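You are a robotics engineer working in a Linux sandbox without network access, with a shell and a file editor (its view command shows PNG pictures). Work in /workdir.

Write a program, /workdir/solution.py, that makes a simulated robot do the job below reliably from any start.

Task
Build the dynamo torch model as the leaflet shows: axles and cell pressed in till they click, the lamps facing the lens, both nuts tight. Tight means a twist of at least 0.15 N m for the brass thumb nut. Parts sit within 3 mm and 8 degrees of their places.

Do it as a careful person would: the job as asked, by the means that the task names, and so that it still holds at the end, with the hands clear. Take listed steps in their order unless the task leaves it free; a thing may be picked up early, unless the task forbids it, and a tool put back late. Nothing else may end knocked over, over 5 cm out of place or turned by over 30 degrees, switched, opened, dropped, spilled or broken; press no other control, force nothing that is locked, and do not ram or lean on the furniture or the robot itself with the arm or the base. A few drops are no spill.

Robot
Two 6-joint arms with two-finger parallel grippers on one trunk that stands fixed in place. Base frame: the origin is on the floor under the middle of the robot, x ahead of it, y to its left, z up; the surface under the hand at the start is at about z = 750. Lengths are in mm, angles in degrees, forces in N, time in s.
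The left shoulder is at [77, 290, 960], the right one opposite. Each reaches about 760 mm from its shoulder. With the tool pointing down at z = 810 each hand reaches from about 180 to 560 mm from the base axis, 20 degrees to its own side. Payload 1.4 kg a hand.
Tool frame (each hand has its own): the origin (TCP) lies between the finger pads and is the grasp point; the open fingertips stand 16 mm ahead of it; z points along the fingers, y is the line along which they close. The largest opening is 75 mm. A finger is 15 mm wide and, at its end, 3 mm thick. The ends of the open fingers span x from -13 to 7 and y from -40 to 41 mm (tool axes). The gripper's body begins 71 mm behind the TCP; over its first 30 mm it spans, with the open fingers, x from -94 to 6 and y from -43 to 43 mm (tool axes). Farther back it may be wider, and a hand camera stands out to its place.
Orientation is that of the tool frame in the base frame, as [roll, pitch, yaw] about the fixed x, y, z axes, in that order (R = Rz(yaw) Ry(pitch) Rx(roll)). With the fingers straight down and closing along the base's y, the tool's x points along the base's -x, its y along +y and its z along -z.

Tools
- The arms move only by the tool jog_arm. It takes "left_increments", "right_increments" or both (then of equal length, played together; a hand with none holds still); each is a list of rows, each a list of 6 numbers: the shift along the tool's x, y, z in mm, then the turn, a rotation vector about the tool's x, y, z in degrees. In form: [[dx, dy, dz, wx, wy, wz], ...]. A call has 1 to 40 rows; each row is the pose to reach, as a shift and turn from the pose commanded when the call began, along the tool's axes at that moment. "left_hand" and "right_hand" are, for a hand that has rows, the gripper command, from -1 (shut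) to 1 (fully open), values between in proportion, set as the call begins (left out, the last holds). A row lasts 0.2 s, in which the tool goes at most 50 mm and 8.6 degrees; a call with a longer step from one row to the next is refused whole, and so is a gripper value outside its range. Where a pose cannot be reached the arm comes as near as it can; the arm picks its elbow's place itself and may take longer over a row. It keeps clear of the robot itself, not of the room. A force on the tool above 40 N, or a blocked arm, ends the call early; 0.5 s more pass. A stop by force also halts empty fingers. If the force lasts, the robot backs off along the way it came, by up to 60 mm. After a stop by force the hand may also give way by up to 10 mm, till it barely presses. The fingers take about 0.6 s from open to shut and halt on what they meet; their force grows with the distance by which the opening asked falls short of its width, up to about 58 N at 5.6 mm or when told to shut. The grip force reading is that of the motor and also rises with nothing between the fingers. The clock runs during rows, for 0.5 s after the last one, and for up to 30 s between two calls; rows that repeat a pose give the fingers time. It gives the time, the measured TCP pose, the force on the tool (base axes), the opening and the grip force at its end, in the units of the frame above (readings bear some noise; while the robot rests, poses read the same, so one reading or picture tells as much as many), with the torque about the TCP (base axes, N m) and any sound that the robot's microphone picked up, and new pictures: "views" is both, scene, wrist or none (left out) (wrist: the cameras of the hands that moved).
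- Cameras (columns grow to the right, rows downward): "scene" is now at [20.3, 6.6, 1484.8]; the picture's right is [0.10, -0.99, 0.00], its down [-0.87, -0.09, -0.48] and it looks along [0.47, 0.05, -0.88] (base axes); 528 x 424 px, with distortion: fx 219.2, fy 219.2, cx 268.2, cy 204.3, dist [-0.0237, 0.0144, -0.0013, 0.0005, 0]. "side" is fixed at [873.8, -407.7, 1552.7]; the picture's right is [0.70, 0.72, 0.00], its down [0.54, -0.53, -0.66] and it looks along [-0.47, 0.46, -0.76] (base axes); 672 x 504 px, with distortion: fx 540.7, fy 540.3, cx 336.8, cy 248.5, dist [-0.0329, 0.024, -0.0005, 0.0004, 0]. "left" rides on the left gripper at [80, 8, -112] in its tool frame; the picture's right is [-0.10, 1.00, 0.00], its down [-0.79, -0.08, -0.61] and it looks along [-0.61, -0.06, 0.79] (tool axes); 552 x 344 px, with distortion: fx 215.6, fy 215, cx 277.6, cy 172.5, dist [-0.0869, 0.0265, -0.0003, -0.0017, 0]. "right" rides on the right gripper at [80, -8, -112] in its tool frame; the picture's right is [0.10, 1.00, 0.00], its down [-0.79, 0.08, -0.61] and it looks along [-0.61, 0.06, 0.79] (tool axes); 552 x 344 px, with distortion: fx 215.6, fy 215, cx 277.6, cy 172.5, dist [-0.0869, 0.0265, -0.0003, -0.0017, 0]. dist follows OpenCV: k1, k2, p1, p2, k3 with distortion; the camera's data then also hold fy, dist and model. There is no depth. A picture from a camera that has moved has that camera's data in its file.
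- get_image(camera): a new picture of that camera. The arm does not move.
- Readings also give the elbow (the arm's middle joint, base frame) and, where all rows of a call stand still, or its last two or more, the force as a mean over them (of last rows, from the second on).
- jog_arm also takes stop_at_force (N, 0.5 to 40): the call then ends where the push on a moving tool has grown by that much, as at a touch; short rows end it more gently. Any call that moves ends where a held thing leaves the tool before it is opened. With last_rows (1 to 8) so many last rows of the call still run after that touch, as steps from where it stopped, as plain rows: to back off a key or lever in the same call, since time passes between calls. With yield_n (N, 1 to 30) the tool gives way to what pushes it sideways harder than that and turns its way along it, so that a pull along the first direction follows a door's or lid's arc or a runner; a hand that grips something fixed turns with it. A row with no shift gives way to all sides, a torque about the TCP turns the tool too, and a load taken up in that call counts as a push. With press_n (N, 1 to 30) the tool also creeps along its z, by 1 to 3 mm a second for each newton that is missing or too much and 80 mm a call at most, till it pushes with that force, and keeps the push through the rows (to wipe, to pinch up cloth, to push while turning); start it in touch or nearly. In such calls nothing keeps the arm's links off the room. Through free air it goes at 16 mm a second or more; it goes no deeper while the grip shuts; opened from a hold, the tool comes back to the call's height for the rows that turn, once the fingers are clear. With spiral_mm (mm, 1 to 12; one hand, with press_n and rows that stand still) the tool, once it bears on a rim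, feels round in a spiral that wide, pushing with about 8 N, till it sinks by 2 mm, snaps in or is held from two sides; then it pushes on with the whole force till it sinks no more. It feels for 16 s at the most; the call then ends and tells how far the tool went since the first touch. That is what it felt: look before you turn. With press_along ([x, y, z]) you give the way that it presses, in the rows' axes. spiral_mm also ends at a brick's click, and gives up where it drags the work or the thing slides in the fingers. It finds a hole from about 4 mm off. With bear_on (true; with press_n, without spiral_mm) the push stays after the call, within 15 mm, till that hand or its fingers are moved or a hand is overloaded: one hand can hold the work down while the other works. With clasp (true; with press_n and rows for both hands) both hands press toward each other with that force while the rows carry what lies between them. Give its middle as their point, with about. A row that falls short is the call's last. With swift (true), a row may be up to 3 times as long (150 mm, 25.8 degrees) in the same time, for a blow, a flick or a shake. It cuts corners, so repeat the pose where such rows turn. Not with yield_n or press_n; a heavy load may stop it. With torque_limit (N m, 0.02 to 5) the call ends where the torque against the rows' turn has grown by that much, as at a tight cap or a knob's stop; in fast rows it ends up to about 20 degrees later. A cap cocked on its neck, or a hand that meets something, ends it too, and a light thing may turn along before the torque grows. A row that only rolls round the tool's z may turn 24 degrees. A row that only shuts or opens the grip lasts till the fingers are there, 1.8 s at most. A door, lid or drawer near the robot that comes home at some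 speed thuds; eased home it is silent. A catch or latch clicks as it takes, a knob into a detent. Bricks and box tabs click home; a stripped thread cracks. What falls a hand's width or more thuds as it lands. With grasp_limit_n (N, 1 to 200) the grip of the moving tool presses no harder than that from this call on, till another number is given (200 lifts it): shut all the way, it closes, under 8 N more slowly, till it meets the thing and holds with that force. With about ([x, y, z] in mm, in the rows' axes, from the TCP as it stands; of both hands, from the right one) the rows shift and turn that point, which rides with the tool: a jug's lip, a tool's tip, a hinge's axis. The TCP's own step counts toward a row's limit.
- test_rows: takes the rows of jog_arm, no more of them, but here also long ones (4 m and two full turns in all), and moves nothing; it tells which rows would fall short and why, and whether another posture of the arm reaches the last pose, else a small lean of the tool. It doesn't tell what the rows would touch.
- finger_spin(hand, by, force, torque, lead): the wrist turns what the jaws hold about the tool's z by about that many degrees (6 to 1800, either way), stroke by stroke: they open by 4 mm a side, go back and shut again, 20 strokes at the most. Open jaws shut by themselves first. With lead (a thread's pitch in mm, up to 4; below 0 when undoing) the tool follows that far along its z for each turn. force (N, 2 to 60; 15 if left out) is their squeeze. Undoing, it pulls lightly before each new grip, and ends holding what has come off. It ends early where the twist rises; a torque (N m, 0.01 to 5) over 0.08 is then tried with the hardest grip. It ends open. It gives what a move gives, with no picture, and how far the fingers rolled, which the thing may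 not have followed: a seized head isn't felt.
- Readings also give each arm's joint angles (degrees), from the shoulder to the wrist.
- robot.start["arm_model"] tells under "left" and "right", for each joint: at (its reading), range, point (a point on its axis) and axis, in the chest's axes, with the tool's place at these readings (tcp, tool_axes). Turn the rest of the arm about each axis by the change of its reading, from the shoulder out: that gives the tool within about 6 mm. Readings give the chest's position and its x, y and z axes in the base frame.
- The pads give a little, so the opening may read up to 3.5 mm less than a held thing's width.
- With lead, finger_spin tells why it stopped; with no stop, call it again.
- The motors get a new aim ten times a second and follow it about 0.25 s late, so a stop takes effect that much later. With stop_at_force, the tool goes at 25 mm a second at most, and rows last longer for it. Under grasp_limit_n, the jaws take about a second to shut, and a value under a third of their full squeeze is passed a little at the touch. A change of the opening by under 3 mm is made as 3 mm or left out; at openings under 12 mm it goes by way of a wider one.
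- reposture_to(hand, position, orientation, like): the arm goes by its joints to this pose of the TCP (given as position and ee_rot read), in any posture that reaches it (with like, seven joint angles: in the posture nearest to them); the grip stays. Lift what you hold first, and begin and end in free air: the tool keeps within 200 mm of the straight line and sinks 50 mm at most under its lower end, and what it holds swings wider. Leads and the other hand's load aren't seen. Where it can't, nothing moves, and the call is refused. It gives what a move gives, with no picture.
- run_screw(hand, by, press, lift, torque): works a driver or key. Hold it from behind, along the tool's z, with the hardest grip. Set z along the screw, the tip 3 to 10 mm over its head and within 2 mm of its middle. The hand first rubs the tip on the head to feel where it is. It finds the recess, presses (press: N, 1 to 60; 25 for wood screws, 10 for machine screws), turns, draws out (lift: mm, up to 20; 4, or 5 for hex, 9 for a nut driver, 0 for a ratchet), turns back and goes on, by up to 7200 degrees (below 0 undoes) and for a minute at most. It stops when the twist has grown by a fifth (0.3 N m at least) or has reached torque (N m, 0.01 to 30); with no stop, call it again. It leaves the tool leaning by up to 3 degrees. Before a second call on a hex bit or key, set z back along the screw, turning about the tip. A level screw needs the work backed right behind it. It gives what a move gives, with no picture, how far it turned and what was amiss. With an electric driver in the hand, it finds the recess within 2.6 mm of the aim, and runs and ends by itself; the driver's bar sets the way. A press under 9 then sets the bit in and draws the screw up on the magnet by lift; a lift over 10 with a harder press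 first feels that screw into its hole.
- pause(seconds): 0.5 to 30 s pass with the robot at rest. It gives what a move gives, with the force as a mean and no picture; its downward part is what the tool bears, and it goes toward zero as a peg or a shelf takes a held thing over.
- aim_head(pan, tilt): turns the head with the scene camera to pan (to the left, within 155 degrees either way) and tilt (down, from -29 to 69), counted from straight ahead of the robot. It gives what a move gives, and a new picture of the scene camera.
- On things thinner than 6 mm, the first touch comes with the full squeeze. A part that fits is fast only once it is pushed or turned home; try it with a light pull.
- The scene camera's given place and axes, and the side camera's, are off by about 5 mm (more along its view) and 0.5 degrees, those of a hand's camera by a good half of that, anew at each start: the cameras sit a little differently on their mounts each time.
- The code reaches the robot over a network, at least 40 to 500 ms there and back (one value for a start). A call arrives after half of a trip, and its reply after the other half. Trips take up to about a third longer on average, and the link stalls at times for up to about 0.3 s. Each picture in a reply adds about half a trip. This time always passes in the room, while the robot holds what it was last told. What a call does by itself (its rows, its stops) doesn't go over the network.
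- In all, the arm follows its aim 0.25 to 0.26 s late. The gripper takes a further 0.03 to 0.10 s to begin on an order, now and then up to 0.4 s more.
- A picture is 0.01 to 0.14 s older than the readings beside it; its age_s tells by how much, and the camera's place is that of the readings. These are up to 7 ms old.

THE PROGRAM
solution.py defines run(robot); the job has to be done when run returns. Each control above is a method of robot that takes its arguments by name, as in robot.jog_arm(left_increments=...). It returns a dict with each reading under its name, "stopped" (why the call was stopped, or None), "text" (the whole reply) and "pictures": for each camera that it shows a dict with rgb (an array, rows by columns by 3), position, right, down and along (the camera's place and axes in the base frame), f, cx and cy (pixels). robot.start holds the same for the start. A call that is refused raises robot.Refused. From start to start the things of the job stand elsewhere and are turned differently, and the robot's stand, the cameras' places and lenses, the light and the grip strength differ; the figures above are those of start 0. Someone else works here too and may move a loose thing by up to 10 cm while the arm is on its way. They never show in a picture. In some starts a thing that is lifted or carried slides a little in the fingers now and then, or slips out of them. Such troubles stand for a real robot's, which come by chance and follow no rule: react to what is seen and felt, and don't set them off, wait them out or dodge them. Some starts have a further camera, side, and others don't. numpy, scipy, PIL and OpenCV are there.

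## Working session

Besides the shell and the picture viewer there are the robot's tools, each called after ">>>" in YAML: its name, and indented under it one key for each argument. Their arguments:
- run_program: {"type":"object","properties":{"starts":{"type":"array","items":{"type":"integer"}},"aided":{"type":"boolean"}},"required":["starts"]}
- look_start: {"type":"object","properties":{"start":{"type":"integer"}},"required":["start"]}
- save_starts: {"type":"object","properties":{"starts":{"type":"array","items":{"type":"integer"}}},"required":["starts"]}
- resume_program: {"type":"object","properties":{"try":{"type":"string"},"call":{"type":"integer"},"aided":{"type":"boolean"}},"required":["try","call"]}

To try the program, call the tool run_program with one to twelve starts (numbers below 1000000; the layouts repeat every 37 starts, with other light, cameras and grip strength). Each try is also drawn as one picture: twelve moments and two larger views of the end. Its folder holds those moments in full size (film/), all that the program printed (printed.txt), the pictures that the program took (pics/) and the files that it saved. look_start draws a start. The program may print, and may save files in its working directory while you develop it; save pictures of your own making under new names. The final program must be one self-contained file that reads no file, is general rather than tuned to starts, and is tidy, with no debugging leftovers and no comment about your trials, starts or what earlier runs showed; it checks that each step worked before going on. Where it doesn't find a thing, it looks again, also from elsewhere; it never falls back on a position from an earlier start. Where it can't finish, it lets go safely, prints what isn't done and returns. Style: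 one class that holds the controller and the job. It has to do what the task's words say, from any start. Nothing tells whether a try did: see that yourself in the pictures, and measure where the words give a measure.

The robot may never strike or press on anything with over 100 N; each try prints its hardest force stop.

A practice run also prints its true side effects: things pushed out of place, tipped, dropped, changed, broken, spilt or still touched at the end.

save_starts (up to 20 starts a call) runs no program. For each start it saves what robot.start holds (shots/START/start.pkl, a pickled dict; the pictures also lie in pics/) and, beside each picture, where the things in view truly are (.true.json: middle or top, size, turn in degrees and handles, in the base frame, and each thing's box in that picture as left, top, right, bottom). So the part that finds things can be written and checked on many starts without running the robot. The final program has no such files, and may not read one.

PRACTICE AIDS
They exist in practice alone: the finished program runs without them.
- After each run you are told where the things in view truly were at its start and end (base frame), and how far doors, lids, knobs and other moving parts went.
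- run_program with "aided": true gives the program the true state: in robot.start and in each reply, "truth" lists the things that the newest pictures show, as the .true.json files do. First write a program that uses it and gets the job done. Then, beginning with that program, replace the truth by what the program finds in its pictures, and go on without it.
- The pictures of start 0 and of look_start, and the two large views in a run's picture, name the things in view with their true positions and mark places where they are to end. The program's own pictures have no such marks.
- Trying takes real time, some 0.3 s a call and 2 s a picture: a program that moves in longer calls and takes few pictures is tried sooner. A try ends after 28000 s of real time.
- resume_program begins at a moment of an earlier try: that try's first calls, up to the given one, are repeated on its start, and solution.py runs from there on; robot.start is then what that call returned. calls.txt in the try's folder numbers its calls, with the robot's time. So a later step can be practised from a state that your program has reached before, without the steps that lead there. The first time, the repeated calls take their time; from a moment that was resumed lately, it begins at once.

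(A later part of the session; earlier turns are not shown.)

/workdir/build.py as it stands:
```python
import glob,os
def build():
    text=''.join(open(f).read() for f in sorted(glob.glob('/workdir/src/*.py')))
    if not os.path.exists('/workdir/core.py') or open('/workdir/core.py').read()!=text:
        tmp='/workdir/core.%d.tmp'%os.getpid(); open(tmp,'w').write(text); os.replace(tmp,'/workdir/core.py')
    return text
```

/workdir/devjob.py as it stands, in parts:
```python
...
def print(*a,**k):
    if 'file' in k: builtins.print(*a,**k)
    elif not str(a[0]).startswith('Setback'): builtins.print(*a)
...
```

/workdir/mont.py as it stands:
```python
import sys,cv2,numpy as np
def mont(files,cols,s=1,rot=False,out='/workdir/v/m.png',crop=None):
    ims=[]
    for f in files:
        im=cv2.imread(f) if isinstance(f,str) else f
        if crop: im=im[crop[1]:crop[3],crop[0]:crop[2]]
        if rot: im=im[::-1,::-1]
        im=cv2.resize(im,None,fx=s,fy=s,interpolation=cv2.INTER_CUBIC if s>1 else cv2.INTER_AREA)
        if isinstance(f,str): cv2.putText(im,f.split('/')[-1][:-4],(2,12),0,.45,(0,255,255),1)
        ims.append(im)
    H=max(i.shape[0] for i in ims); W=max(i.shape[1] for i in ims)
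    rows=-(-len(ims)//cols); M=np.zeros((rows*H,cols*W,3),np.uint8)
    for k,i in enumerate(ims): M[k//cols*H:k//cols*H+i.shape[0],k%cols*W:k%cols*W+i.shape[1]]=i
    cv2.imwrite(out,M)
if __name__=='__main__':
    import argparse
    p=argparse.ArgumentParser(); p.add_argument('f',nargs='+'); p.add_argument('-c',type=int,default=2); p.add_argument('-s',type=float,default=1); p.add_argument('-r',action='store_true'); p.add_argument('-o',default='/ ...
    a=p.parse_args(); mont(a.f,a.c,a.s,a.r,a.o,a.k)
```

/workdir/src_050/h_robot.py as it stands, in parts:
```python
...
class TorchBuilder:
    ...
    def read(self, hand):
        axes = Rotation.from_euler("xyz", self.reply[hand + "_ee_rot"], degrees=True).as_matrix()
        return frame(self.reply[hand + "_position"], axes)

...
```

>>> run_program:
  starts: [89,92,94,95,99,100,101,102,104,107,108,109]
  aided: true

```text
start 89: the program ran to its end; ended at 1845 s after 1216 calls; force stops 0; side effects: none; picture: runs/050_start89/film.png
truly, at the start (base frame, mm): torch model case middle [355.0, 95.0, 805.0], turned -90.0 degrees; toothed lever middle [237.0, 370.0, 765.0], turned 129.0 degrees; black pinion middle [367.0, 435.0, 772.0], turned -90.0 degrees; copper coil middle [198.0, 118.0, 766.0], turned -76.0 degrees; model flywheel middle [498.0, 286.0, 766.0], turned 17.0 degrees; short white pinion middle [394.0, 377.0, 767.0], turned -3.0 degrees; yellow gear middle [467.0, 415.0, 769.0], turned -90.0 degrees; red switch block middle [210.0, -141.0, 770.0], turned -146.0 degrees; lamp board middle [294.0, -127.0, 780.0], turned 27.0 degrees; model reflector middle [437.0, -242.0, 778.0], turned 58.0 degrees; model lens middle [337.0, -245.0, 780.0], turned -90.0 degrees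; spacer sleeve middle [388.0, -141.0, 784.0], turned 68.0 degrees; spacer sleeve middle [445.0, -168.0, 784.0], turned 24.0 degrees; clear cover middle [492.0, 95.0, 776.0], turned -90.0 degrees; steel axle middle [487.0, -120.0, 787.0], turned -90.0 degrees; steel axle middle [487.0, -175.0, 787.0], turned -90.0 degrees
truly, at the end (base frame, mm): torch model case middle [355.0, 96.0, 805.0], turned -90.0 degrees; toothed lever middle [331.0, 134.0, 791.0], turned -91.0 degrees; black pinion middle [372.0, 165.0, 798.0], turned 0.0 degrees; copper coil middle [386.0, 113.0, 792.0], turned 149.0 degrees; model flywheel middle [386.0, 114.0, 803.0], turned -89.0 degrees; short white pinion middle [387.0, 113.0, 816.0], turned 8.0 degrees; yellow gear middle [373.0, 165.0, 819.0], turned -122.0 degrees; red switch block middle [331.0, 38.0, 796.0], turned -90.0 degrees; lamp board middle [367.0, 6.0, 806.0], turned -90.0 degrees; model reflector middle [366.0, -16.0, 804.0], turned -90.0 degrees; model lens middle [366.0, -38.0, 806.0], turned -91.0 degrees; spacer sleeve middle [366.0, 224.0, 810.0], turned 82.0 degrees; spacer sleeve middle [367.0, 33.0, 810.0], turned -157.0 degrees; clear cover middle [367.0, 128.0, 836.0], turned -90.0 degrees; steel axle middle [331.0, 81.0, 805.0], turned -75.0 degrees; steel axle middle [387.0, 113.0, 805.0], turned 135.0 degrees
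undone []

start 92: the program ran to its end; ended at 1812 s after 1092 calls; force stops 0; side effects: none; picture: runs/050_start92/film.png
truly, at the start (base frame, mm): torch model case middle [405.0, 95.0, 805.0], turned -90.0 degrees; toothed lever middle [275.0, 408.0, 765.0], turned -98.0 degrees; black pinion middle [428.0, 504.0, 761.0], turned -6.0 degrees; copper coil middle [256.0, 178.0, 766.0], turned 4.0 degrees; model flywheel middle [514.0, 323.0, 766.0], turned -67.0 degrees; short white pinion middle [557.0, 257.0, 767.0], turned -13.0 degrees; yellow gear middle [517.0, 415.0, 769.0], turned -90.0 degrees; red switch block middle [268.0, -100.0, 770.0], turned -152.0 degrees; lamp board middle [325.0, -145.0, 780.0], turned -17.0 degrees; model reflector middle [247.0, -284.0, 778.0], turned -89.0 degrees; model lens middle [387.0, -245.0, 780.0], turned -90.0 degrees; spacer sleeve middle [471.0, -101.0, 784.0], turned 32.0 degrees; spacer sleeve middle [253.0, -184.0, 784.0], turned -106.0 degrees; clear cover middle [542.0, 95.0, 776.0], turned -90.0 degrees; steel axle middle [537.0, -120.0, 787.0], turned -90.0 degrees; steel axle middle [537.0, -175.0, 787.0], turned -90.0 degrees
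truly, at the end (base frame, mm): torch model case middle [405.0, 95.0, 805.0], turned -90.0 degrees; toothed lever middle [382.0, 134.0, 791.0], turned -91.0 degrees; black pinion middle [422.0, 165.0, 798.0], turned 127.0 degrees; copper coil middle [436.0, 113.0, 792.0], turned -88.0 degrees; model flywheel middle [436.0, 114.0, 803.0], turned -68.0 degrees; short white pinion middle [437.0, 114.0, 816.0], turned 32.0 degrees; yellow gear middle [423.0, 166.0, 819.0], turned 15.0 degrees; red switch block middle [379.0, 37.0, 798.0], turned -90.0 degrees; lamp board middle [417.0, 6.0, 806.0], turned -90.0 degrees; model reflector middle [416.0, -17.0, 804.0], turned -91.0 degrees; model lens middle [416.0, -38.0, 806.0], turned -92.0 degrees; spacer sleeve middle [417.0, 33.0, 810.0], turned -102.0 degrees; spacer sleeve middle [418.0, 223.0, 810.0], turned -46.0 degrees; clear cover middle [418.0, 128.0, 836.0], turned 90.0 degrees; steel axle middle [422.0, 165.0, 805.0], turned 14.0 degrees; steel axle middle [381.0, 80.0, 805.0], turned 150.0 degrees
undone []

start 94: the program ran to its end; ended at 2497 s after 1202 calls; force stops 0; side effects: none; picture: runs/050_start94/film.png
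truly, at the start (base frame, mm): torch model case middle [455.0, 145.0, 805.0], turned -90.0 degrees; toothed lever middle [370.0, 426.0, 765.0], turned -99.0 degrees; black pinion middle [593.0, 546.0, 761.0], turned -4.0 degrees; copper coil middle [304.0, 238.0, 766.0], turned 95.0 degrees; model flywheel middle [581.0, 323.0, 766.0], turned -76.0 degrees; short white pinion middle [508.0, 446.0, 767.0], turned -102.0 degrees; yellow gear middle [592.0, 428.0, 769.0], turned -104.0 degrees; red switch block middle [303.0, -56.0, 770.0], turned 162.0 degrees; lamp board middle [368.0, -88.0, 780.0], turned 57.0 degrees; model reflector middle [531.0, -270.0, 760.0], turned 91.0 degrees; model lens middle [437.0, -195.0, 780.0], turned -90.0 degrees; spacer sleeve middle [428.0, -47.0, 784.0], turned 79.0 degrees; spacer sleeve middle [491.0, -136.0, 784.0], turned -167.0 degrees; clear cover middle [592.0, 145.0, 776.0], turned -90.0 degrees; steel axle middle [587.0, -70.0, 787.0], turned -90.0 degrees; steel axle middle [587.0, -125.0, 787.0], turned -90.0 degrees
truly, at the end (base frame, mm): torch model case middle [454.0, 145.0, 805.0], turned -90.0 degrees; toothed lever middle [431.0, 183.0, 791.0], turned -92.0 degrees; black pinion middle [471.0, 215.0, 798.0], turned -159.0 degrees; copper coil middle [486.0, 163.0, 792.0], turned 124.0 degrees; model flywheel middle [486.0, 163.0, 803.0], turned 118.0 degrees; short white pinion middle [486.0, 162.0, 816.0], turned -109.0 degrees; yellow gear middle [471.0, 215.0, 819.0], turned -121.0 degrees; red switch block middle [430.0, 88.0, 796.0], turned -91.0 degrees; lamp board middle [466.0, 56.0, 806.0], turned -90.0 degrees; model reflector middle [466.0, 33.0, 804.0], turned -91.0 degrees; model lens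 middle [466.0, 11.0, 806.0], turned -90.0 degrees; spacer sleeve middle [468.0, 273.0, 810.0], turned -41.0 degrees; spacer sleeve middle [466.0, 82.0, 810.0], turned 93.0 degrees; clear cover middle [467.0, 178.0, 836.0], turned -91.0 degrees; steel axle middle [471.0, 215.0, 805.0], turned -91.0 degrees; steel axle middle [486.0, 163.0, 805.0], turned 179.0 degrees
undone []

start 95: the program ran to its end; ended at 1976 s after 1181 calls; force stops 0; side effects: none; picture: runs/050_start95/film.png
truly, at the start (base frame, mm): torch model case middle [300.0, 122.0, 805.0], turned -93.0 degrees; toothed lever middle [324.0, 364.0, 765.0], turned -177.0 degrees; black pinion middle [355.0, 549.0, 761.0], turned 8.0 degrees; copper coil middle [444.0, 377.0, 766.0], turned -173.0 degrees; model flywheel middle [561.0, 373.0, 766.0], turned -45.0 degrees; short white pinion middle [564.0, 297.0, 767.0], turned -131.0 degrees; yellow gear middle [517.0, 465.0, 769.0], turned -90.0 degrees; red switch block middle [259.0, -88.0, 770.0], turned 118.0 degrees; lamp board middle [450.0, -41.0, 780.0], turned -173.0 degrees; model reflector middle [379.0, -228.0, 778.0], turned 110.0 degrees; model lens middle [387.0, -195.0, 780.0], turned -90.0 degrees; spacer sleeve middle [439.0, -105.0, 784.0], turned -105.0 degrees; spacer sleeve middle [234.0, -169.0, 774.0], turned 26.0 degrees; clear cover middle [542.0, 145.0, 776.0], turned -90.0 degrees; steel axle middle [537.0, -70.0, 787.0], turned -90.0 degrees; steel axle middle [537.0, -125.0, 787.0], turned -90.0 degrees
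truly, at the end (base frame, mm): torch model case middle [300.0, 122.0, 805.0], turned -93.0 degrees; toothed lever middle [278.0, 161.0, 791.0], turned -94.0 degrees; black pinion middle [321.0, 190.0, 798.0], turned 10.0 degrees; copper coil middle [332.0, 138.0, 792.0], turned 154.0 degrees; model flywheel middle [333.0, 138.0, 803.0], turned -3.0 degrees; short white pinion middle [333.0, 138.0, 816.0], turned -118.0 degrees; yellow gear middle [321.0, 191.0, 819.0], turned -158.0 degrees; red switch block middle [273.0, 65.0, 796.0], turned 87.0 degrees; lamp board middle [307.0, 33.0, 806.0], turned -93.0 degrees; model reflector middle [306.0, 10.0, 804.0], turned -93.0 degrees; model lens middle [305.0, -12.0, 806.0], turned -93.0 degrees; spacer sleeve middle [308.0, 60.0, 810.0], turned -64.0 degrees; spacer sleeve middle [319.0, 248.0, 810.0], turned 52.0 degrees; clear cover middle [314.0, 154.0, 836.0], turned 87.0 degrees; steel axle middle [332.0, 138.0, 805.0], turned 87.0 degrees; steel axle middle [275.0, 108.0, 805.0], turned 117.0 degrees
undone []

start 99: the program ran to its end; ended at 2013 s after 1103 calls; force stops 0; side effects: none; picture: runs/050_start99/film.png
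truly, at the start (base frame, mm): torch model case middle [352.0, 146.0, 805.0], turned -90.0 degrees; toothed lever middle [251.0, 395.0, 765.0], turned 44.0 degrees; black pinion middle [286.0, 541.0, 761.0], turned 171.0 degrees; copper coil middle [377.0, 350.0, 766.0], turned -31.0 degrees; model flywheel middle [226.0, 168.0, 766.0], turned -90.0 degrees; short white pinion middle [541.0, 431.0, 757.0], turned -150.0 degrees; yellow gear middle [462.0, 467.0, 769.0], turned -90.0 degrees; red switch block middle [208.0, -23.0, 770.0], turned -49.0 degrees; lamp board middle [267.0, -78.0, 780.0], turned -39.0 degrees; model reflector middle [252.0, -269.0, 760.0], turned -12.0 degrees; model lens middle [337.0, -194.0, 780.0], turned -90.0 degrees; spacer sleeve middle [397.0, -52.0, 784.0], turned 25.0 degrees; spacer sleeve middle [479.0, -242.0, 774.0], turned 139.0 degrees; clear cover middle [489.0, 148.0, 776.0], turned -90.0 degrees; steel axle middle [486.0, -67.0, 787.0], turned -90.0 degrees; steel axle middle [486.0, -122.0, 787.0], turned -90.0 degrees
truly, at the end (base frame, mm): torch model case middle [352.0, 146.0, 805.0], turned -90.0 degrees; toothed lever middle [328.0, 184.0, 791.0], turned -90.0 degrees; black pinion middle [368.0, 216.0, 798.0], turned 143.0 degrees; copper coil middle [384.0, 165.0, 792.0], turned -165.0 degrees; model flywheel middle [384.0, 165.0, 803.0], turned -165.0 degrees; short white pinion middle [384.0, 165.0, 816.0], turned 150.0 degrees; yellow gear middle [368.0, 217.0, 819.0], turned -29.0 degrees; red switch block middle [328.0, 88.0, 796.0], turned -90.0 degrees; lamp board middle [365.0, 58.0, 806.0], turned -90.0 degrees; model reflector middle [365.0, 35.0, 804.0], turned -90.0 degrees; model lens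 middle [365.0, 14.0, 806.0], turned -90.0 degrees; spacer sleeve middle [363.0, 275.0, 810.0], turned -81.0 degrees; spacer sleeve middle [365.0, 84.0, 810.0], turned -177.0 degrees; clear cover middle [364.0, 179.0, 836.0], turned -90.0 degrees; steel axle middle [369.0, 217.0, 805.0], turned 59.0 degrees; steel axle middle [329.0, 131.0, 806.0], turned 150.0 degrees
undone []

start 100: the program ran to its end; ended at 1851 s after 1133 calls; force stops 0; side effects: none; picture: runs/050_start100/film.png
truly, at the start (base frame, mm): torch model case middle [355.0, 95.0, 805.0], turned -90.0 degrees; toothed lever middle [239.0, 387.0, 765.0], turned 72.0 degrees; black pinion middle [384.0, 460.0, 772.0], turned -117.0 degrees; copper coil middle [355.0, 355.0, 766.0], turned -23.0 degrees; model flywheel middle [219.0, 106.0, 766.0], turned 24.0 degrees; short white pinion middle [485.0, 255.0, 767.0], turned -153.0 degrees; yellow gear middle [476.0, 369.0, 769.0], turned 48.0 degrees; red switch block middle [225.0, -41.0, 770.0], turned -49.0 degrees; lamp board middle [294.0, -106.0, 780.0], turned -64.0 degrees; model reflector middle [198.0, -317.0, 760.0], turned 166.0 degrees; model lens middle [337.0, -245.0, 780.0], turned -90.0 degrees; spacer sleeve middle [449.0, -92.0, 784.0], turned -68.0 degrees; spacer sleeve middle [498.0, -272.0, 784.0], turned -148.0 degrees; clear cover middle [492.0, 95.0, 776.0], turned -90.0 degrees; steel axle middle [487.0, -120.0, 787.0], turned -90.0 degrees; steel axle middle [487.0, -175.0, 787.0], turned -90.0 degrees
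truly, at the end (base frame, mm): torch model case middle [355.0, 95.0, 805.0], turned -90.0 degrees; toothed lever middle [331.0, 133.0, 791.0], turned -90.0 degrees; black pinion middle [372.0, 165.0, 798.0], turned 36.0 degrees; copper coil middle [386.0, 113.0, 792.0], turned -68.0 degrees; model flywheel middle [387.0, 113.0, 803.0], turned 53.0 degrees; short white pinion middle [386.0, 113.0, 816.0], turned 165.0 degrees; yellow gear middle [372.0, 165.0, 819.0], turned -175.0 degrees; red switch block middle [331.0, 37.0, 796.0], turned -90.0 degrees; lamp board middle [367.0, 6.0, 806.0], turned -90.0 degrees; model reflector middle [198.0, -317.0, 760.0], turned 166.0 degrees; model lens middle [367.0, -38.0, 806.0], turned -90.0 degrees; spacer sleeve middle [367.0, 223.0, 810.0], turned -69.0 degrees; spacer sleeve middle [367.0, 33.0, 810.0], turned -92.0 degrees; clear cover middle [368.0, 127.0, 836.0], turned -90.0 degrees; steel axle middle [331.0, 80.0, 805.0], turned 151.0 degrees; steel axle middle [387.0, 113.0, 805.0], turned -18.0 degrees
undone [12]

start 101: the program ran to its end; ended at 2294 s after 1265 calls; force stops 0; side effects: none; picture: runs/050_start101/film.png
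truly, at the start (base frame, mm): torch model case middle [405.0, 95.0, 805.0], turned -90.0 degrees; toothed lever middle [285.0, 360.0, 765.0], turned -86.0 degrees; black pinion middle [424.0, 447.0, 772.0], turned -116.0 degrees; copper coil middle [426.0, 367.0, 766.0], turned 39.0 degrees; model flywheel middle [574.0, 283.0, 766.0], turned 47.0 degrees; short white pinion middle [267.0, 235.0, 767.0], turned -55.0 degrees; yellow gear middle [535.0, 410.0, 769.0], turned 141.0 degrees; red switch block middle [565.0, -45.0, 770.0], turned -24.0 degrees; lamp board middle [308.0, -119.0, 780.0], turned -110.0 degrees; model reflector middle [257.0, -247.0, 778.0], turned -132.0 degrees; model lens middle [387.0, -245.0, 780.0], turned -90.0 degrees; spacer sleeve middle [493.0, -127.0, 784.0], turned 153.0 degrees; spacer sleeve middle [437.0, -270.0, 784.0], turned 69.0 degrees; clear cover middle [542.0, 95.0, 776.0], turned -90.0 degrees; steel axle middle [537.0, -120.0, 787.0], turned -90.0 degrees; steel axle middle [537.0, -175.0, 787.0], turned -90.0 degrees
truly, at the end (base frame, mm): torch model case middle [405.0, 96.0, 805.0], turned -90.0 degrees; toothed lever middle [382.0, 133.0, 791.0], turned -91.0 degrees; black pinion middle [422.0, 166.0, 798.0], turned -5.0 degrees; copper coil middle [436.0, 113.0, 792.0], turned 84.0 degrees; model flywheel middle [437.0, 113.0, 803.0], turned 151.0 degrees; short white pinion middle [437.0, 114.0, 816.0], turned -116.0 degrees; yellow gear middle [422.0, 165.0, 819.0], turned 35.0 degrees; red switch block middle [380.0, 38.0, 796.0], turned 90.0 degrees; lamp board middle [417.0, 7.0, 806.0], turned -91.0 degrees; model reflector middle [416.0, -16.0, 804.0], turned -90.0 degrees; model lens middle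 [416.0, -38.0, 806.0], turned -91.0 degrees; spacer sleeve middle [417.0, 224.0, 810.0], turned 19.0 degrees; spacer sleeve middle [417.0, 34.0, 810.0], turned 65.0 degrees; clear cover middle [417.0, 129.0, 836.0], turned 89.0 degrees; steel axle middle [381.0, 81.0, 805.0], turned -74.0 degrees; steel axle middle [437.0, 113.0, 805.0], turned 163.0 degrees
undone []

start 102: the program ran to its end; ended at 2785 s after 1500 calls; force stops 0; side effects: none; picture: runs/050_start102/film.png
truly, at the start (base frame, mm): torch model case middle [405.0, -5.0, 805.0], turned -90.0 degrees; toothed lever middle [316.0, 263.0, 765.0], turned -90.0 degrees; black pinion middle [360.0, 363.0, 772.0], turned -26.0 degrees; copper coil middle [256.0, 141.0, 766.0], turned -59.0 degrees; model flywheel middle [559.0, 174.0, 766.0], turned -52.0 degrees; short white pinion middle [233.0, 26.0, 762.0], turned 159.0 degrees; yellow gear middle [517.0, 315.0, 769.0], turned -90.0 degrees; red switch block middle [266.0, -124.0, 770.0], turned 145.0 degrees; lamp board middle [387.0, -219.0, 780.0], turned -90.0 degrees; model reflector middle [318.0, -342.0, 778.0], turned 173.0 degrees; model lens middle [387.0, -345.0, 780.0], turned -90.0 degrees; spacer sleeve middle [482.0, -193.0, 784.0], turned -14.0 degrees; spacer sleeve middle [466.0, -323.0, 784.0], turned -177.0 degrees; clear cover middle [542.0, -5.0, 776.0], turned -90.0 degrees; steel axle middle [537.0, -220.0, 787.0], turned -90.0 degrees; steel axle middle [537.0, -275.0, 787.0], turned -90.0 degrees
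truly, at the end (base frame, mm): torch model case middle [405.0, -5.0, 805.0], turned -90.0 degrees; toothed lever middle [381.0, 33.0, 791.0], turned -90.0 degrees; black pinion middle [421.0, 65.0, 798.0], turned -102.0 degrees; copper coil middle [436.0, 13.0, 792.0], turned -90.0 degrees; model flywheel middle [436.0, 14.0, 803.0], turned 80.0 degrees; short white pinion middle [436.0, 14.0, 816.0], turned -104.0 degrees; yellow gear middle [421.0, 65.0, 819.0], turned 110.0 degrees; red switch block middle [381.0, -63.0, 796.0], turned 90.0 degrees; lamp board middle [417.0, -93.0, 806.0], turned -90.0 degrees; model reflector middle [416.0, -116.0, 804.0], turned -90.0 degrees; model lens middle [417.0, -138.0, 806.0], turned -91.0 degrees; spacer sleeve middle [416.0, -67.0, 810.0], turned 166.0 degrees; spacer sleeve middle [417.0, 123.0, 810.0], turned 78.0 degrees; clear cover middle [417.0, 28.0, 836.0], turned -90.0 degrees; steel axle middle [422.0, 65.0, 805.0], turned -70.0 degrees; steel axle middle [381.0, -20.0, 806.0], turned -165.0 degrees
undone []

start 104: the program ran to its end; ended at 2681 s after 1440 calls; force stops 0; side effects: none; picture: runs/050_start104/film.png
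truly, at the start (base frame, mm): torch model case middle [355.0, 195.0, 805.0], turned -90.0 degrees; toothed lever middle [266.0, 463.0, 765.0], turned -90.0 degrees; black pinion middle [367.0, 535.0, 772.0], turned -90.0 degrees; copper coil middle [206.0, 321.0, 766.0], turned -144.0 degrees; model flywheel middle [469.0, 419.0, 766.0], turned -85.0 degrees; short white pinion middle [386.0, 397.0, 767.0], turned -55.0 degrees; yellow gear middle [467.0, 515.0, 769.0], turned -90.0 degrees; red switch block middle [238.0, 5.0, 770.0], turned 13.0 degrees; lamp board middle [337.0, -19.0, 780.0], turned -90.0 degrees; model reflector middle [200.0, -172.0, 778.0], turned 15.0 degrees; model lens middle [337.0, -145.0, 780.0], turned -90.0 degrees; spacer sleeve middle [277.0, -36.0, 784.0], turned -85.0 degrees; spacer sleeve middle [456.0, -65.0, 784.0], turned -86.0 degrees; clear cover middle [492.0, 195.0, 776.0], turned -90.0 degrees; steel axle middle [487.0, -20.0, 787.0], turned -90.0 degrees; steel axle middle [487.0, -75.0, 787.0], turned -90.0 degrees
truly, at the end (base frame, mm): torch model case middle [354.0, 194.0, 805.0], turned -90.0 degrees; toothed lever middle [329.0, 232.0, 791.0], turned -90.0 degrees; black pinion middle [370.0, 265.0, 798.0], turned 139.0 degrees; copper coil middle [386.0, 212.0, 792.0], turned -172.0 degrees; model flywheel middle [385.0, 212.0, 803.0], turned 110.0 degrees; short white pinion middle [385.0, 213.0, 816.0], turned 125.0 degrees; yellow gear middle [370.0, 264.0, 819.0], turned -30.0 degrees; red switch block middle [330.0, 136.0, 796.0], turned 90.0 degrees; lamp board middle [366.0, 105.0, 806.0], turned -90.0 degrees; model reflector middle [366.0, 83.0, 804.0], turned -90.0 degrees; model lens middle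 [366.0, 61.0, 806.0], turned -90.0 degrees; spacer sleeve middle [366.0, 322.0, 810.0], turned -142.0 degrees; spacer sleeve middle [366.0, 133.0, 810.0], turned 128.0 degrees; clear cover middle [365.0, 228.0, 836.0], turned -90.0 degrees; steel axle middle [370.0, 264.0, 805.0], turned 75.0 degrees; steel axle middle [386.0, 212.0, 805.0], turned -105.0 degrees
undone []

start 107: the program ran to its end; ended at 2392 s after 1282 calls; force stops 0; side effects: none; picture: runs/050_start107/film.png
truly, at the start (base frame, mm): torch model case middle [355.0, 195.0, 805.0], turned -90.0 degrees; toothed lever middle [253.0, 510.0, 765.0], turned -58.0 degrees; black pinion middle [386.0, 569.0, 772.0], turned -7.0 degrees; copper coil middle [392.0, 410.0, 766.0], turned -90.0 degrees; model flywheel middle [499.0, 393.0, 766.0], turned -139.0 degrees; short white pinion middle [194.0, 351.0, 767.0], turned 58.0 degrees; yellow gear middle [513.0, 509.0, 769.0], turned -84.0 degrees; red switch block middle [486.0, 48.0, 770.0], turned 8.0 degrees; lamp board middle [284.0, 2.0, 780.0], turned 33.0 degrees; model reflector middle [270.0, -83.0, 778.0], turned -146.0 degrees; model lens middle [337.0, -145.0, 780.0], turned -90.0 degrees; spacer sleeve middle [431.0, 10.0, 784.0], turned -131.0 degrees; spacer sleeve middle [445.0, -105.0, 784.0], turned -176.0 degrees; clear cover middle [492.0, 195.0, 776.0], turned -90.0 degrees; steel axle middle [487.0, -20.0, 787.0], turned -90.0 degrees; steel axle middle [487.0, -75.0, 787.0], turned -90.0 degrees
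truly, at the end (base frame, mm): torch model case middle [355.0, 195.0, 805.0], turned -90.0 degrees; toothed lever middle [331.0, 233.0, 791.0], turned -91.0 degrees; black pinion middle [372.0, 265.0, 798.0], turned -34.0 degrees; copper coil middle [387.0, 213.0, 792.0], turned 180.0 degrees; model flywheel middle [387.0, 213.0, 803.0], turned 115.0 degrees; short white pinion middle [386.0, 213.0, 816.0], turned 43.0 degrees; yellow gear middle [372.0, 265.0, 819.0], turned 5.0 degrees; red switch block middle [331.0, 137.0, 796.0], turned 89.0 degrees; lamp board middle [367.0, 106.0, 806.0], turned -91.0 degrees; model reflector middle [366.0, 83.0, 804.0], turned -91.0 degrees; model lens middle [367.0, 62.0, 806.0], turned -90.0 degrees; spacer sleeve middle [367.0, 323.0, 810.0], turned -99.0 degrees; spacer sleeve middle [367.0, 132.0, 810.0], turned 46.0 degrees; clear cover middle [367.0, 229.0, 836.0], turned -90.0 degrees; steel axle middle [372.0, 265.0, 805.0], turned 119.0 degrees; steel axle middle [387.0, 213.0, 805.0], turned 60.0 degrees
undone []

start 108: the program ran to its end; ended at 2091 s after 1267 calls; force stops 0; side effects: none; picture: runs/050_start108/film.png
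truly, at the start (base frame, mm): torch model case middle [352.0, -26.0, 805.0], turned -101.0 degrees; toothed lever middle [287.0, 257.0, 765.0], turned -120.0 degrees; black pinion middle [319.0, 363.0, 772.0], turned -19.0 degrees; copper coil middle [416.0, 211.0, 766.0], turned 49.0 degrees; model flywheel middle [527.0, 210.0, 766.0], turned -90.0 degrees; short white pinion middle [400.0, 304.0, 767.0], turned 61.0 degrees; yellow gear middle [576.0, 308.0, 769.0], turned 29.0 degrees; red switch block middle [570.0, -228.0, 770.0], turned -11.0 degrees; lamp board middle [339.0, -257.0, 780.0], turned 1.0 degrees; model reflector middle [229.0, -407.0, 760.0], turned -28.0 degrees; model lens middle [387.0, -345.0, 780.0], turned -90.0 degrees; spacer sleeve middle [503.0, -224.0, 784.0], turned -10.0 degrees; spacer sleeve middle [508.0, -292.0, 784.0], turned 35.0 degrees; clear cover middle [542.0, -5.0, 776.0], turned -90.0 degrees; steel axle middle [537.0, -220.0, 787.0], turned -90.0 degrees; steel axle middle [537.0, -275.0, 787.0], turned -90.0 degrees
truly, at the end (base frame, mm): torch model case middle [352.0, -25.0, 805.0], turned -101.0 degrees; toothed lever middle [336.0, 16.0, 791.0], turned -102.0 degrees; black pinion middle [382.0, 40.0, 798.0], turned -139.0 degrees; copper coil middle [386.0, -14.0, 792.0], turned -130.0 degrees; model flywheel middle [386.0, -14.0, 803.0], turned -116.0 degrees; short white pinion middle [386.0, -15.0, 816.0], turned 73.0 degrees; yellow gear middle [382.0, 39.0, 819.0], turned -13.0 degrees; red switch block middle [317.0, -78.0, 796.0], turned 78.0 degrees; lamp board middle [346.0, -115.0, 806.0], turned -101.0 degrees; model reflector middle [341.0, -137.0, 804.0], turned -102.0 degrees; model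 lens middle [337.0, -158.0, 806.0], turned -101.0 degrees; spacer sleeve middle [351.0, -89.0, 810.0], turned 8.0 degrees; spacer sleeve middle [388.0, 98.0, 810.0], turned 20.0 degrees; clear cover middle [369.0, 4.0, 836.0], turned -101.0 degrees; steel axle middle [325.0, -38.0, 805.0], turned -26.0 degrees; steel axle middle [382.0, 40.0, 806.0], turned 138.0 degrees
undone []

start 109: the program ran to its end; ended at 2011 s after 1258 calls; force stops 0; side effects: none; picture: runs/050_start109/film.png
truly, at the start (base frame, mm): torch model case middle [409.0, 84.0, 805.0], turned -66.0 degrees; toothed lever middle [366.0, 363.0, 765.0], turned -90.0 degrees; black pinion middle [443.0, 469.0, 772.0], turned 50.0 degrees; copper coil middle [482.0, 300.0, 766.0], turned 76.0 degrees; model flywheel middle [618.0, 267.0, 766.0], turned -139.0 degrees; short white pinion middle [495.0, 415.0, 767.0], turned 73.0 degrees; yellow gear middle [596.0, 374.0, 769.0], turned 101.0 degrees; red switch block middle [325.0, -123.0, 770.0], turned -168.0 degrees; lamp board middle [437.0, -119.0, 780.0], turned -90.0 degrees; model reflector middle [368.0, -242.0, 778.0], turned -21.0 degrees; model lens middle [437.0, -245.0, 780.0], turned -90.0 degrees; spacer sleeve middle [405.0, -149.0, 784.0], turned -177.0 degrees; spacer sleeve middle [442.0, -302.0, 774.0], turned -141.0 degrees; clear cover middle [592.0, 95.0, 776.0], turned -90.0 degrees; steel axle middle [587.0, -120.0, 787.0], turned -90.0 degrees; steel axle middle [587.0, -175.0, 787.0], turned -90.0 degrees
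truly, at the end (base frame, mm): torch model case middle [409.0, 84.0, 805.0], turned -66.0 degrees; toothed lever middle [371.0, 109.0, 791.0], turned -67.0 degrees; black pinion middle [395.0, 154.0, 798.0], turned 62.0 degrees; copper coil middle [430.0, 112.0, 792.0], turned 84.0 degrees; model flywheel middle [430.0, 112.0, 803.0], turned -127.0 degrees; short white pinion middle [430.0, 113.0, 816.0], turned 39.0 degrees; yellow gear middle [396.0, 154.0, 819.0], turned 78.0 degrees; red switch block middle [409.0, 21.0, 796.0], turned -66.0 degrees; lamp board middle [455.0, 7.0, 806.0], turned -66.0 degrees; model reflector middle [464.0, -14.0, 804.0], turned -66.0 degrees; model lens middle [473.0, -34.0, 806.0], turned -66.0 degrees; spacer sleeve middle [368.0, 206.0, 810.0], turned -180.0 degrees; spacer sleeve middle [445.0, 31.0, 810.0], turned 39.0 degrees; clear cover middle [405.0, 119.0, 836.0], turned 114.0 degrees; steel axle middle [430.0, 113.0, 805.0], turned 2.0 degrees; steel axle middle [393.0, 60.0, 805.0], turned 159.0 degrees
undone []
```

```bash
cd /workdir
grep -h SETBACK runs/050_start*/log.txt | sed -E 's/^#[0-9]+ SETBACK //' | cut -c1-70 | sort | uniq -c | sort -rn; awk '/STEP 9 /{f=1} /STEP 10 /{f=0} f' runs/050_start92/log.txt | sed -E 's/ +/ /g' | cut -c1-160; awk '/STEP 12 /{f=1} /STEP 13 /{f=0} f' runs/050_start100/log.txt | sed -E 's/ +/ /g' | cut -c1-150 | head -40
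```

```text
     10 no way to move the reflector
      5 the nut is no longer where it was
      4 the axle is no longer where it was
      2 the yellow gear is no longer where it was
      2 the white pinion is no longer where it was
      2 the coil is no longer where it was
      2 the cell is no longer where it was
      1 the yellow gear slipped out of the fingers
      1 the white pinion has left its seat
      1 the right arm fell short
      1 the reflector slipped out of the fingers
      1 the nut did not go in
      1 the lever did not go in
      1 the lamp board is no longer where it was
      1 the cover is no longer where it was
      1 the cover did not go in
      1 the cell was not caught
      1 the cell slipped out of the fingers
      1 the axle did not go in
      1 no way to move the coil
      1 no way to move the cell
07:01 #532 t820 cpu89 STEP 9 switch try 0
 #539 inspected switch m0.73 [ 269. -105. 770.] t0 flat lead 2.8
#539 PLAN switch left SEAT merit 5.8 w24 pitch 0 -> 0 tcp [-0. -3. 30.] from [ 269. -105. 760.] to [382. 31. 786.] cpu 0.2
 #543 sight m1.01 [-0.1 -1.7 -0. -0. -0. -0. ] [([268.0, -100.0, 770.0], 0)]
 #553 closed 23.2 53.3
 #556 grip 0.35 n16 [-2.2 0.2 -0.1 -0. -0. -0. ] slid 0.67 [ 6.4 0.2 4. -0. -7. 0. ]
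 peck aim [-0.1 0. -0.5] at [ 0.8 -0.3 -5.2 -0.4] (-0.6, 0.2, 563)
 ENGAGED 0
 slid [ 1.5 -0.3 1.4 -0.2 -0. -0.2] [0.8, -0.5, 3.4] load 3.5
 #566 pressed [ 1.5 -0.3 1.4 -0.2 -0. -0.2] (-0.6, 0.2, 563)
 hung 0.36 seated 0.50
 hung 0.38 seated 0.50
 #572 verify m0.50 [-0. 0. 3. 0. 0.1 0.1] [([380.0, 37.0, 798.0], 57)]
 hung 0.32 seated 0.45
 hung 0.34 seated 0.45
 #576 verify m0.45 [-0.1 -0.4 2.9 0.1 -0. 0.1] [([380.0, 37.0, 798.0], 57)]
found switch [0.68, 0.48, 0.36, 0.29, 0.25, 0.21] m0.68 [380. 31. 796.] t76 lead 1.3
 #582 inspected switch m0.68 [381. 31. 798.] t58 lead 2.4
07:08 #641 t948 cpu82 STEP 12 reflector try 0
#641 PLAN reflector left SEAT merit -inf w20 pitch 90 -> 180 tcp [ -0. -20. -12.] from [ 202. -291. 762.] to [367. -9. 787.] cpu 0.3
#641 SETBACK no way to move the reflector
07:08 #644 t952 cpu83 STEP 12 reflector try 1
 #650 inspected reflector m0.73 [ 197. -309. 762.] t90 flat lead 4.0
#650 PLAN reflector left SEAT merit -inf w20 pitch 90 -> 180 tcp [ -0. -20. -12.] from [ 202. -291. 762.] to [367. -9. 787.] cpu 0.1
#650 SETBACK no way to move the reflector
07:09 #653 t969 cpu83 STEP 12 reflector try 2
 #659 inspected reflector m0.91 [ 196. -308. 761.] t90 flat lead 6.5
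#659 PLAN reflector left SEAT merit -inf w20 pitch 90 -> 180 tcp [ -0. -20. -12.] from [ 202. -291. 761.] to [367. -9. 787.] cpu 0.1
#659 SETBACK no way to move the reflector
07:09 #662 t986 cpu84 STEP 12 reflector try 3
 #668 inspected reflector m1.08 [ 197. -308. 762.] t90 flat lead 10.6
#668 PLAN reflector left SEAT merit -inf w20 pitch 90 -> 180 tcp [ -0. -20. -12.] from [ 202. -291. 762.] to [367. -9. 787.] cpu 0.1
#668 SETBACK no way to move the reflector
07:09 #671 t999 cpu84 STEP 12 reflector try 4
 #677 inspected reflector m0.59 [ 197. -310. 761.] t90 flat lead 5.4
#677 PLAN reflector left SEAT merit -inf w20 pitch 90 -> 180 tcp [ -0. -20. -12.] from [ 202. -292. 761.] to [367. -9. 787.] cpu 0.1
#677 SETBACK no way to move the reflector
07:09 #680 t1013 cpu85 STEP 12 reflector try 5
 #686 inspected reflector m0.96 [ 197. -308. 763.] t90 flat lead 12.0
#686 PLAN reflector left SEAT merit -inf w20 pitch 90 -> 180 tcp [ -0. -20. -12.] from [ 202. -291. 763.] to [367. -9. 787.] cpu 0.1
#686 SETBACK no way to move the reflector
07:09 #689 t1025 cpu86 STEP 12 reflector try 6
 #695 inspected reflector m0.94 [ 197. -309. 762.] t90 flat lead 7.4
#695 PLAN reflector left SEAT merit -inf w20 pitch 90 -> 180 tcp [ -0. -20. -12.] from [ 202. -292. 762.] to [367. -9. 787.] cpu 0.1
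#695 SETBACK no way to move the reflector
07:10 #698 t1042 cpu86 STEP 12 reflector try 7
 #704 inspected reflector m0.92 [ 197. -308. 762.] t90 flat lead 12.9
#704 PLAN reflector left SEAT merit -inf w20 pitch 90 -> 180 tcp [ -0. -20. -12.] from [ 202. -291. 762.] to [367. -9. 787.] cpu 0.1
#704 SETBACK no way to move the reflector
07:10 #707 t1055 cpu87 STEP 12 reflector try 8
 #713 inspected reflector m0.86 [ 197. -308. 761.] t90 flat lead 8.1
#713 PLAN reflector left SEAT merit -inf w20 pitch 90 -> 180 tcp [ -0. -20. -12.] from [ 202. -291. 761.] to [367. -9. 787.] cpu 0.1
#713 SETBACK no way to move the reflector
07:10 #716 t1070 cpu87 STEP 12 reflector try 9
 #722 inspected reflector m0.97 [ 197. -308. 762.] t90 flat lead 11.0
#722 PLAN reflector left SEAT merit -inf w20 pitch 90 -> 180 tcp [ -0. -20. -12.] from [ 202. -291. 762.] to [367. -9. 787.] cpu 0.1
#722 SETBACK no way to move the reflector
#722 GAVE UP 12 reflector
```

```bash
cd /workdir && cp solution.py sol_050_dev.py && cat > solution.py <<'EOF'
exec(open('/workdir/build.py').read())
def run(robot):
    print("idle")
EOF
python3 mont.py runs/050_start92/dbg/0556_grip.jpg runs/050_start92/dbg/0572_verify_switch.jpg runs/050_start92/dbg/0576_verify_switch.jpg runs/050_start92/dbg/0582_insp*.jpg -c 6 -s 1; ls runs/050_start92/dbg | awk -F_ '$1>=539 && $1<=582' | tr '\n' ' '; for s in 89 92 94 95 99 100 101 102 104 107 108 109; do echo -n "$s:"; stat -c %y runs/050_start$s/log.txt | cut -c12-16; done | tr '\n' ' '
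```

```text
0539_insp0_switch.jpg 0539_insp1_switch.jpg 0539_insp2_switch.jpg 0543_sight_switch.jpg 0556_grip.jpg 0572_verify_switch.jpg 0576_verify_switch.jpg 0582_insp0_switch.jpg 0582_insp1_switch.jpg 0582_insp2_switch.jpg 89:07:59 92:08:01 94:08:17 95:08:00 99:07:58 100:07:54 101:08:17 102:08:21 104:08:32 107:08:16 108:08:13 109:08:09 
```

>>> run_program:
  starts: [92]
  aided: true

```text
start 92: the program ran to its end; ended at 0 s after 0 calls; force stops 0; side effects: none; picture: runs/051_start92/film.png
truly, at the start (base frame, mm): torch model case middle [405.0, 95.0, 805.0], turned -90.0 degrees; toothed lever middle [275.0, 408.0, 765.0], turned -98.0 degrees; black pinion middle [428.0, 504.0, 761.0], turned -6.0 degrees; copper coil middle [256.0, 178.0, 766.0], turned 4.0 degrees; model flywheel middle [514.0, 323.0, 766.0], turned -67.0 degrees; short white pinion middle [557.0, 257.0, 767.0], turned -13.0 degrees; yellow gear middle [517.0, 415.0, 769.0], turned -90.0 degrees; red switch block middle [268.0, -100.0, 770.0], turned -152.0 degrees; lamp board middle [325.0, -145.0, 780.0], turned -17.0 degrees; model reflector middle [247.0, -284.0, 778.0], turned -89.0 degrees; model lens middle [387.0, -245.0, 780.0], turned -90.0 degrees; spacer sleeve middle [471.0, -101.0, 784.0], turned 32.0 degrees; spacer sleeve middle [253.0, -184.0, 784.0], turned -106.0 degrees; clear cover middle [542.0, 95.0, 776.0], turned -90.0 degrees; steel axle middle [537.0, -120.0, 787.0], turned -90.0 degrees; steel axle middle [537.0, -175.0, 787.0], turned -90.0 degrees
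truly, at the end (base frame, mm): torch model case middle [405.0, 95.0, 805.0], turned -90.0 degrees; toothed lever middle [275.0, 408.0, 765.0], turned -98.0 degrees; black pinion middle [428.0, 504.0, 761.0], turned -6.0 degrees; copper coil middle [256.0, 178.0, 766.0], turned 4.0 degrees; model flywheel middle [514.0, 323.0, 766.0], turned -67.0 degrees; short white pinion middle [557.0, 257.0, 767.0], turned -13.0 degrees; yellow gear middle [517.0, 415.0, 769.0], turned -90.0 degrees; red switch block middle [268.0, -100.0, 770.0], turned -152.0 degrees; lamp board middle [325.0, -145.0, 780.0], turned -17.0 degrees; model reflector middle [247.0, -284.0, 778.0], turned -89.0 degrees; model lens middle [387.0, -245.0, 780.0], turned -90.0 degrees; spacer sleeve middle [471.0, -101.0, 784.0], turned 32.0 degrees; spacer sleeve middle [253.0, -184.0, 784.0], turned -106.0 degrees; clear cover middle [542.0, 95.0, 776.0], turned -90.0 degrees; steel axle middle [537.0, -120.0, 787.0], turned -90.0 degrees; steel axle middle [537.0, -175.0, 787.0], turned -90.0 degrees
idle
```

View /workdir/v/m.png

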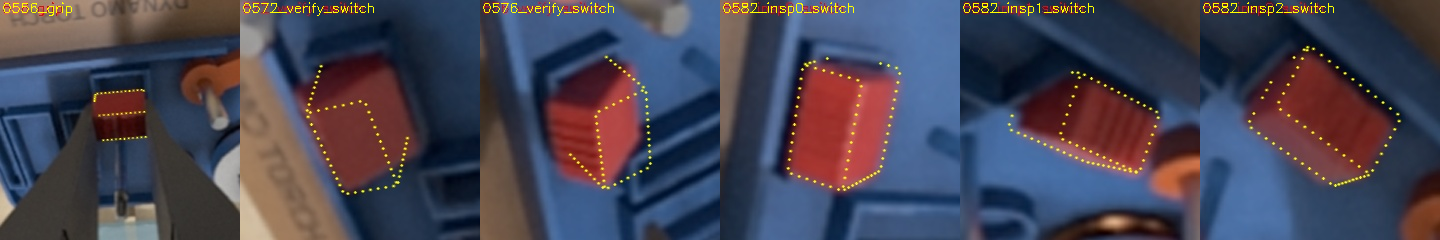

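```bash
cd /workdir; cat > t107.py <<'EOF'
import re,glob
for f in sorted(glob.glob('runs/047_start*/log.txt')+glob.glob('runs/050_start*/log.txt')):
    L=[l for l in open(f) if 'hung' not in l and ' case ' not in l and 'jog_arm' not in l]; name=''
    for i,l in enumerate(L):
        if 'STEP' in l: name=' '.join(l.split()[5:-2])
        m=re.match(r'\s*#(\d+) verify m([\d.]+) \[(.*?)\] (.*)',l)
        if m and 'verify' not in L[i+1] and (float(m[2])<=.55 or abs(float(m[3].split()[2]))>=2.5):
            tail=[]
            for x in L[i+1:i+6]:
                if 'STEP' in x or 'twists' in x or 'END' in x: break
                tail.append(re.sub(r'\s+',' ',re.sub(r'\[[\d., ]*,[\d., ]*\]','',x)).strip().replace(name.split(' ',1)[1],'')[:62])
            print(f[5:8],f.split('start')[1][:-8],name,'#'+m[1],m[2],'dz',m[3].split()[2],re.sub(r'\.0|,','',m[4])[:26],'|',' | '.join(tail))
EOF
python3 t107.py | cut -c1-260
```

```text
047 38 13 lens #1107 0.64 dz 2.7 [([370 12 812] 14)] | found  m0.48 [330. -94. 763.] t90 flat | #1113 inspected  m0.22 [331. -93. 761.] t98 | #1119 inspected  m0.19 [190. -97. 781.] t23 | #1125 inspected  m0.70 [327. -54. 762.] t96 | #1125 SETBACK the  has lef
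047 56 18 nut #1157 0.09 dz 1. [] | found  m0.24 [ 396. -152. 769.] t42 flat | #1163 inspected  m0.12 [ 395. -152. 772.] t90 flat | #1169 inspected  m0.14 [ 403. -225. 769.] t42 flat | #1175 inspected  m0.13 [ 401. -155. 772.] t90 flat | #1175 SETBACK the  has
047 61 18 nut #1196 0.35 dz -0.5 [] | found  m0.46 [498. -16. 769.] t42 flat | #1202 inspected  m0.04 [483. -22. 784.] t35 | #1208 inspected  m0.20 [ 400. -193. 771.] t46 | #1214 inspected  m0.11 [ 467. -183. 772.] t90 flat | #1234 SETBACK the  was not caught
050 101 10 cell #644 0.55 dz -0.6 [] | 
050 109 14 sleeve #852 0.55 dz -0. [([368 206 810] 0)] | 
050 89 8 white pinion #579 0.24 dz -0.4 [([387 113 824] 5)] | found  m0.16 [412. 56. 797.] t90 flat | #579 SETBACK the  has left its seat
050 92 9 switch #576 0.45 dz 2.9 [([380 37 798] 57)] | found  m0.68 [380. 31. 796.] t76 lead 1.3 | #582 inspected  m0.68 [381. 31. 798.] t58 lead 2.4
```

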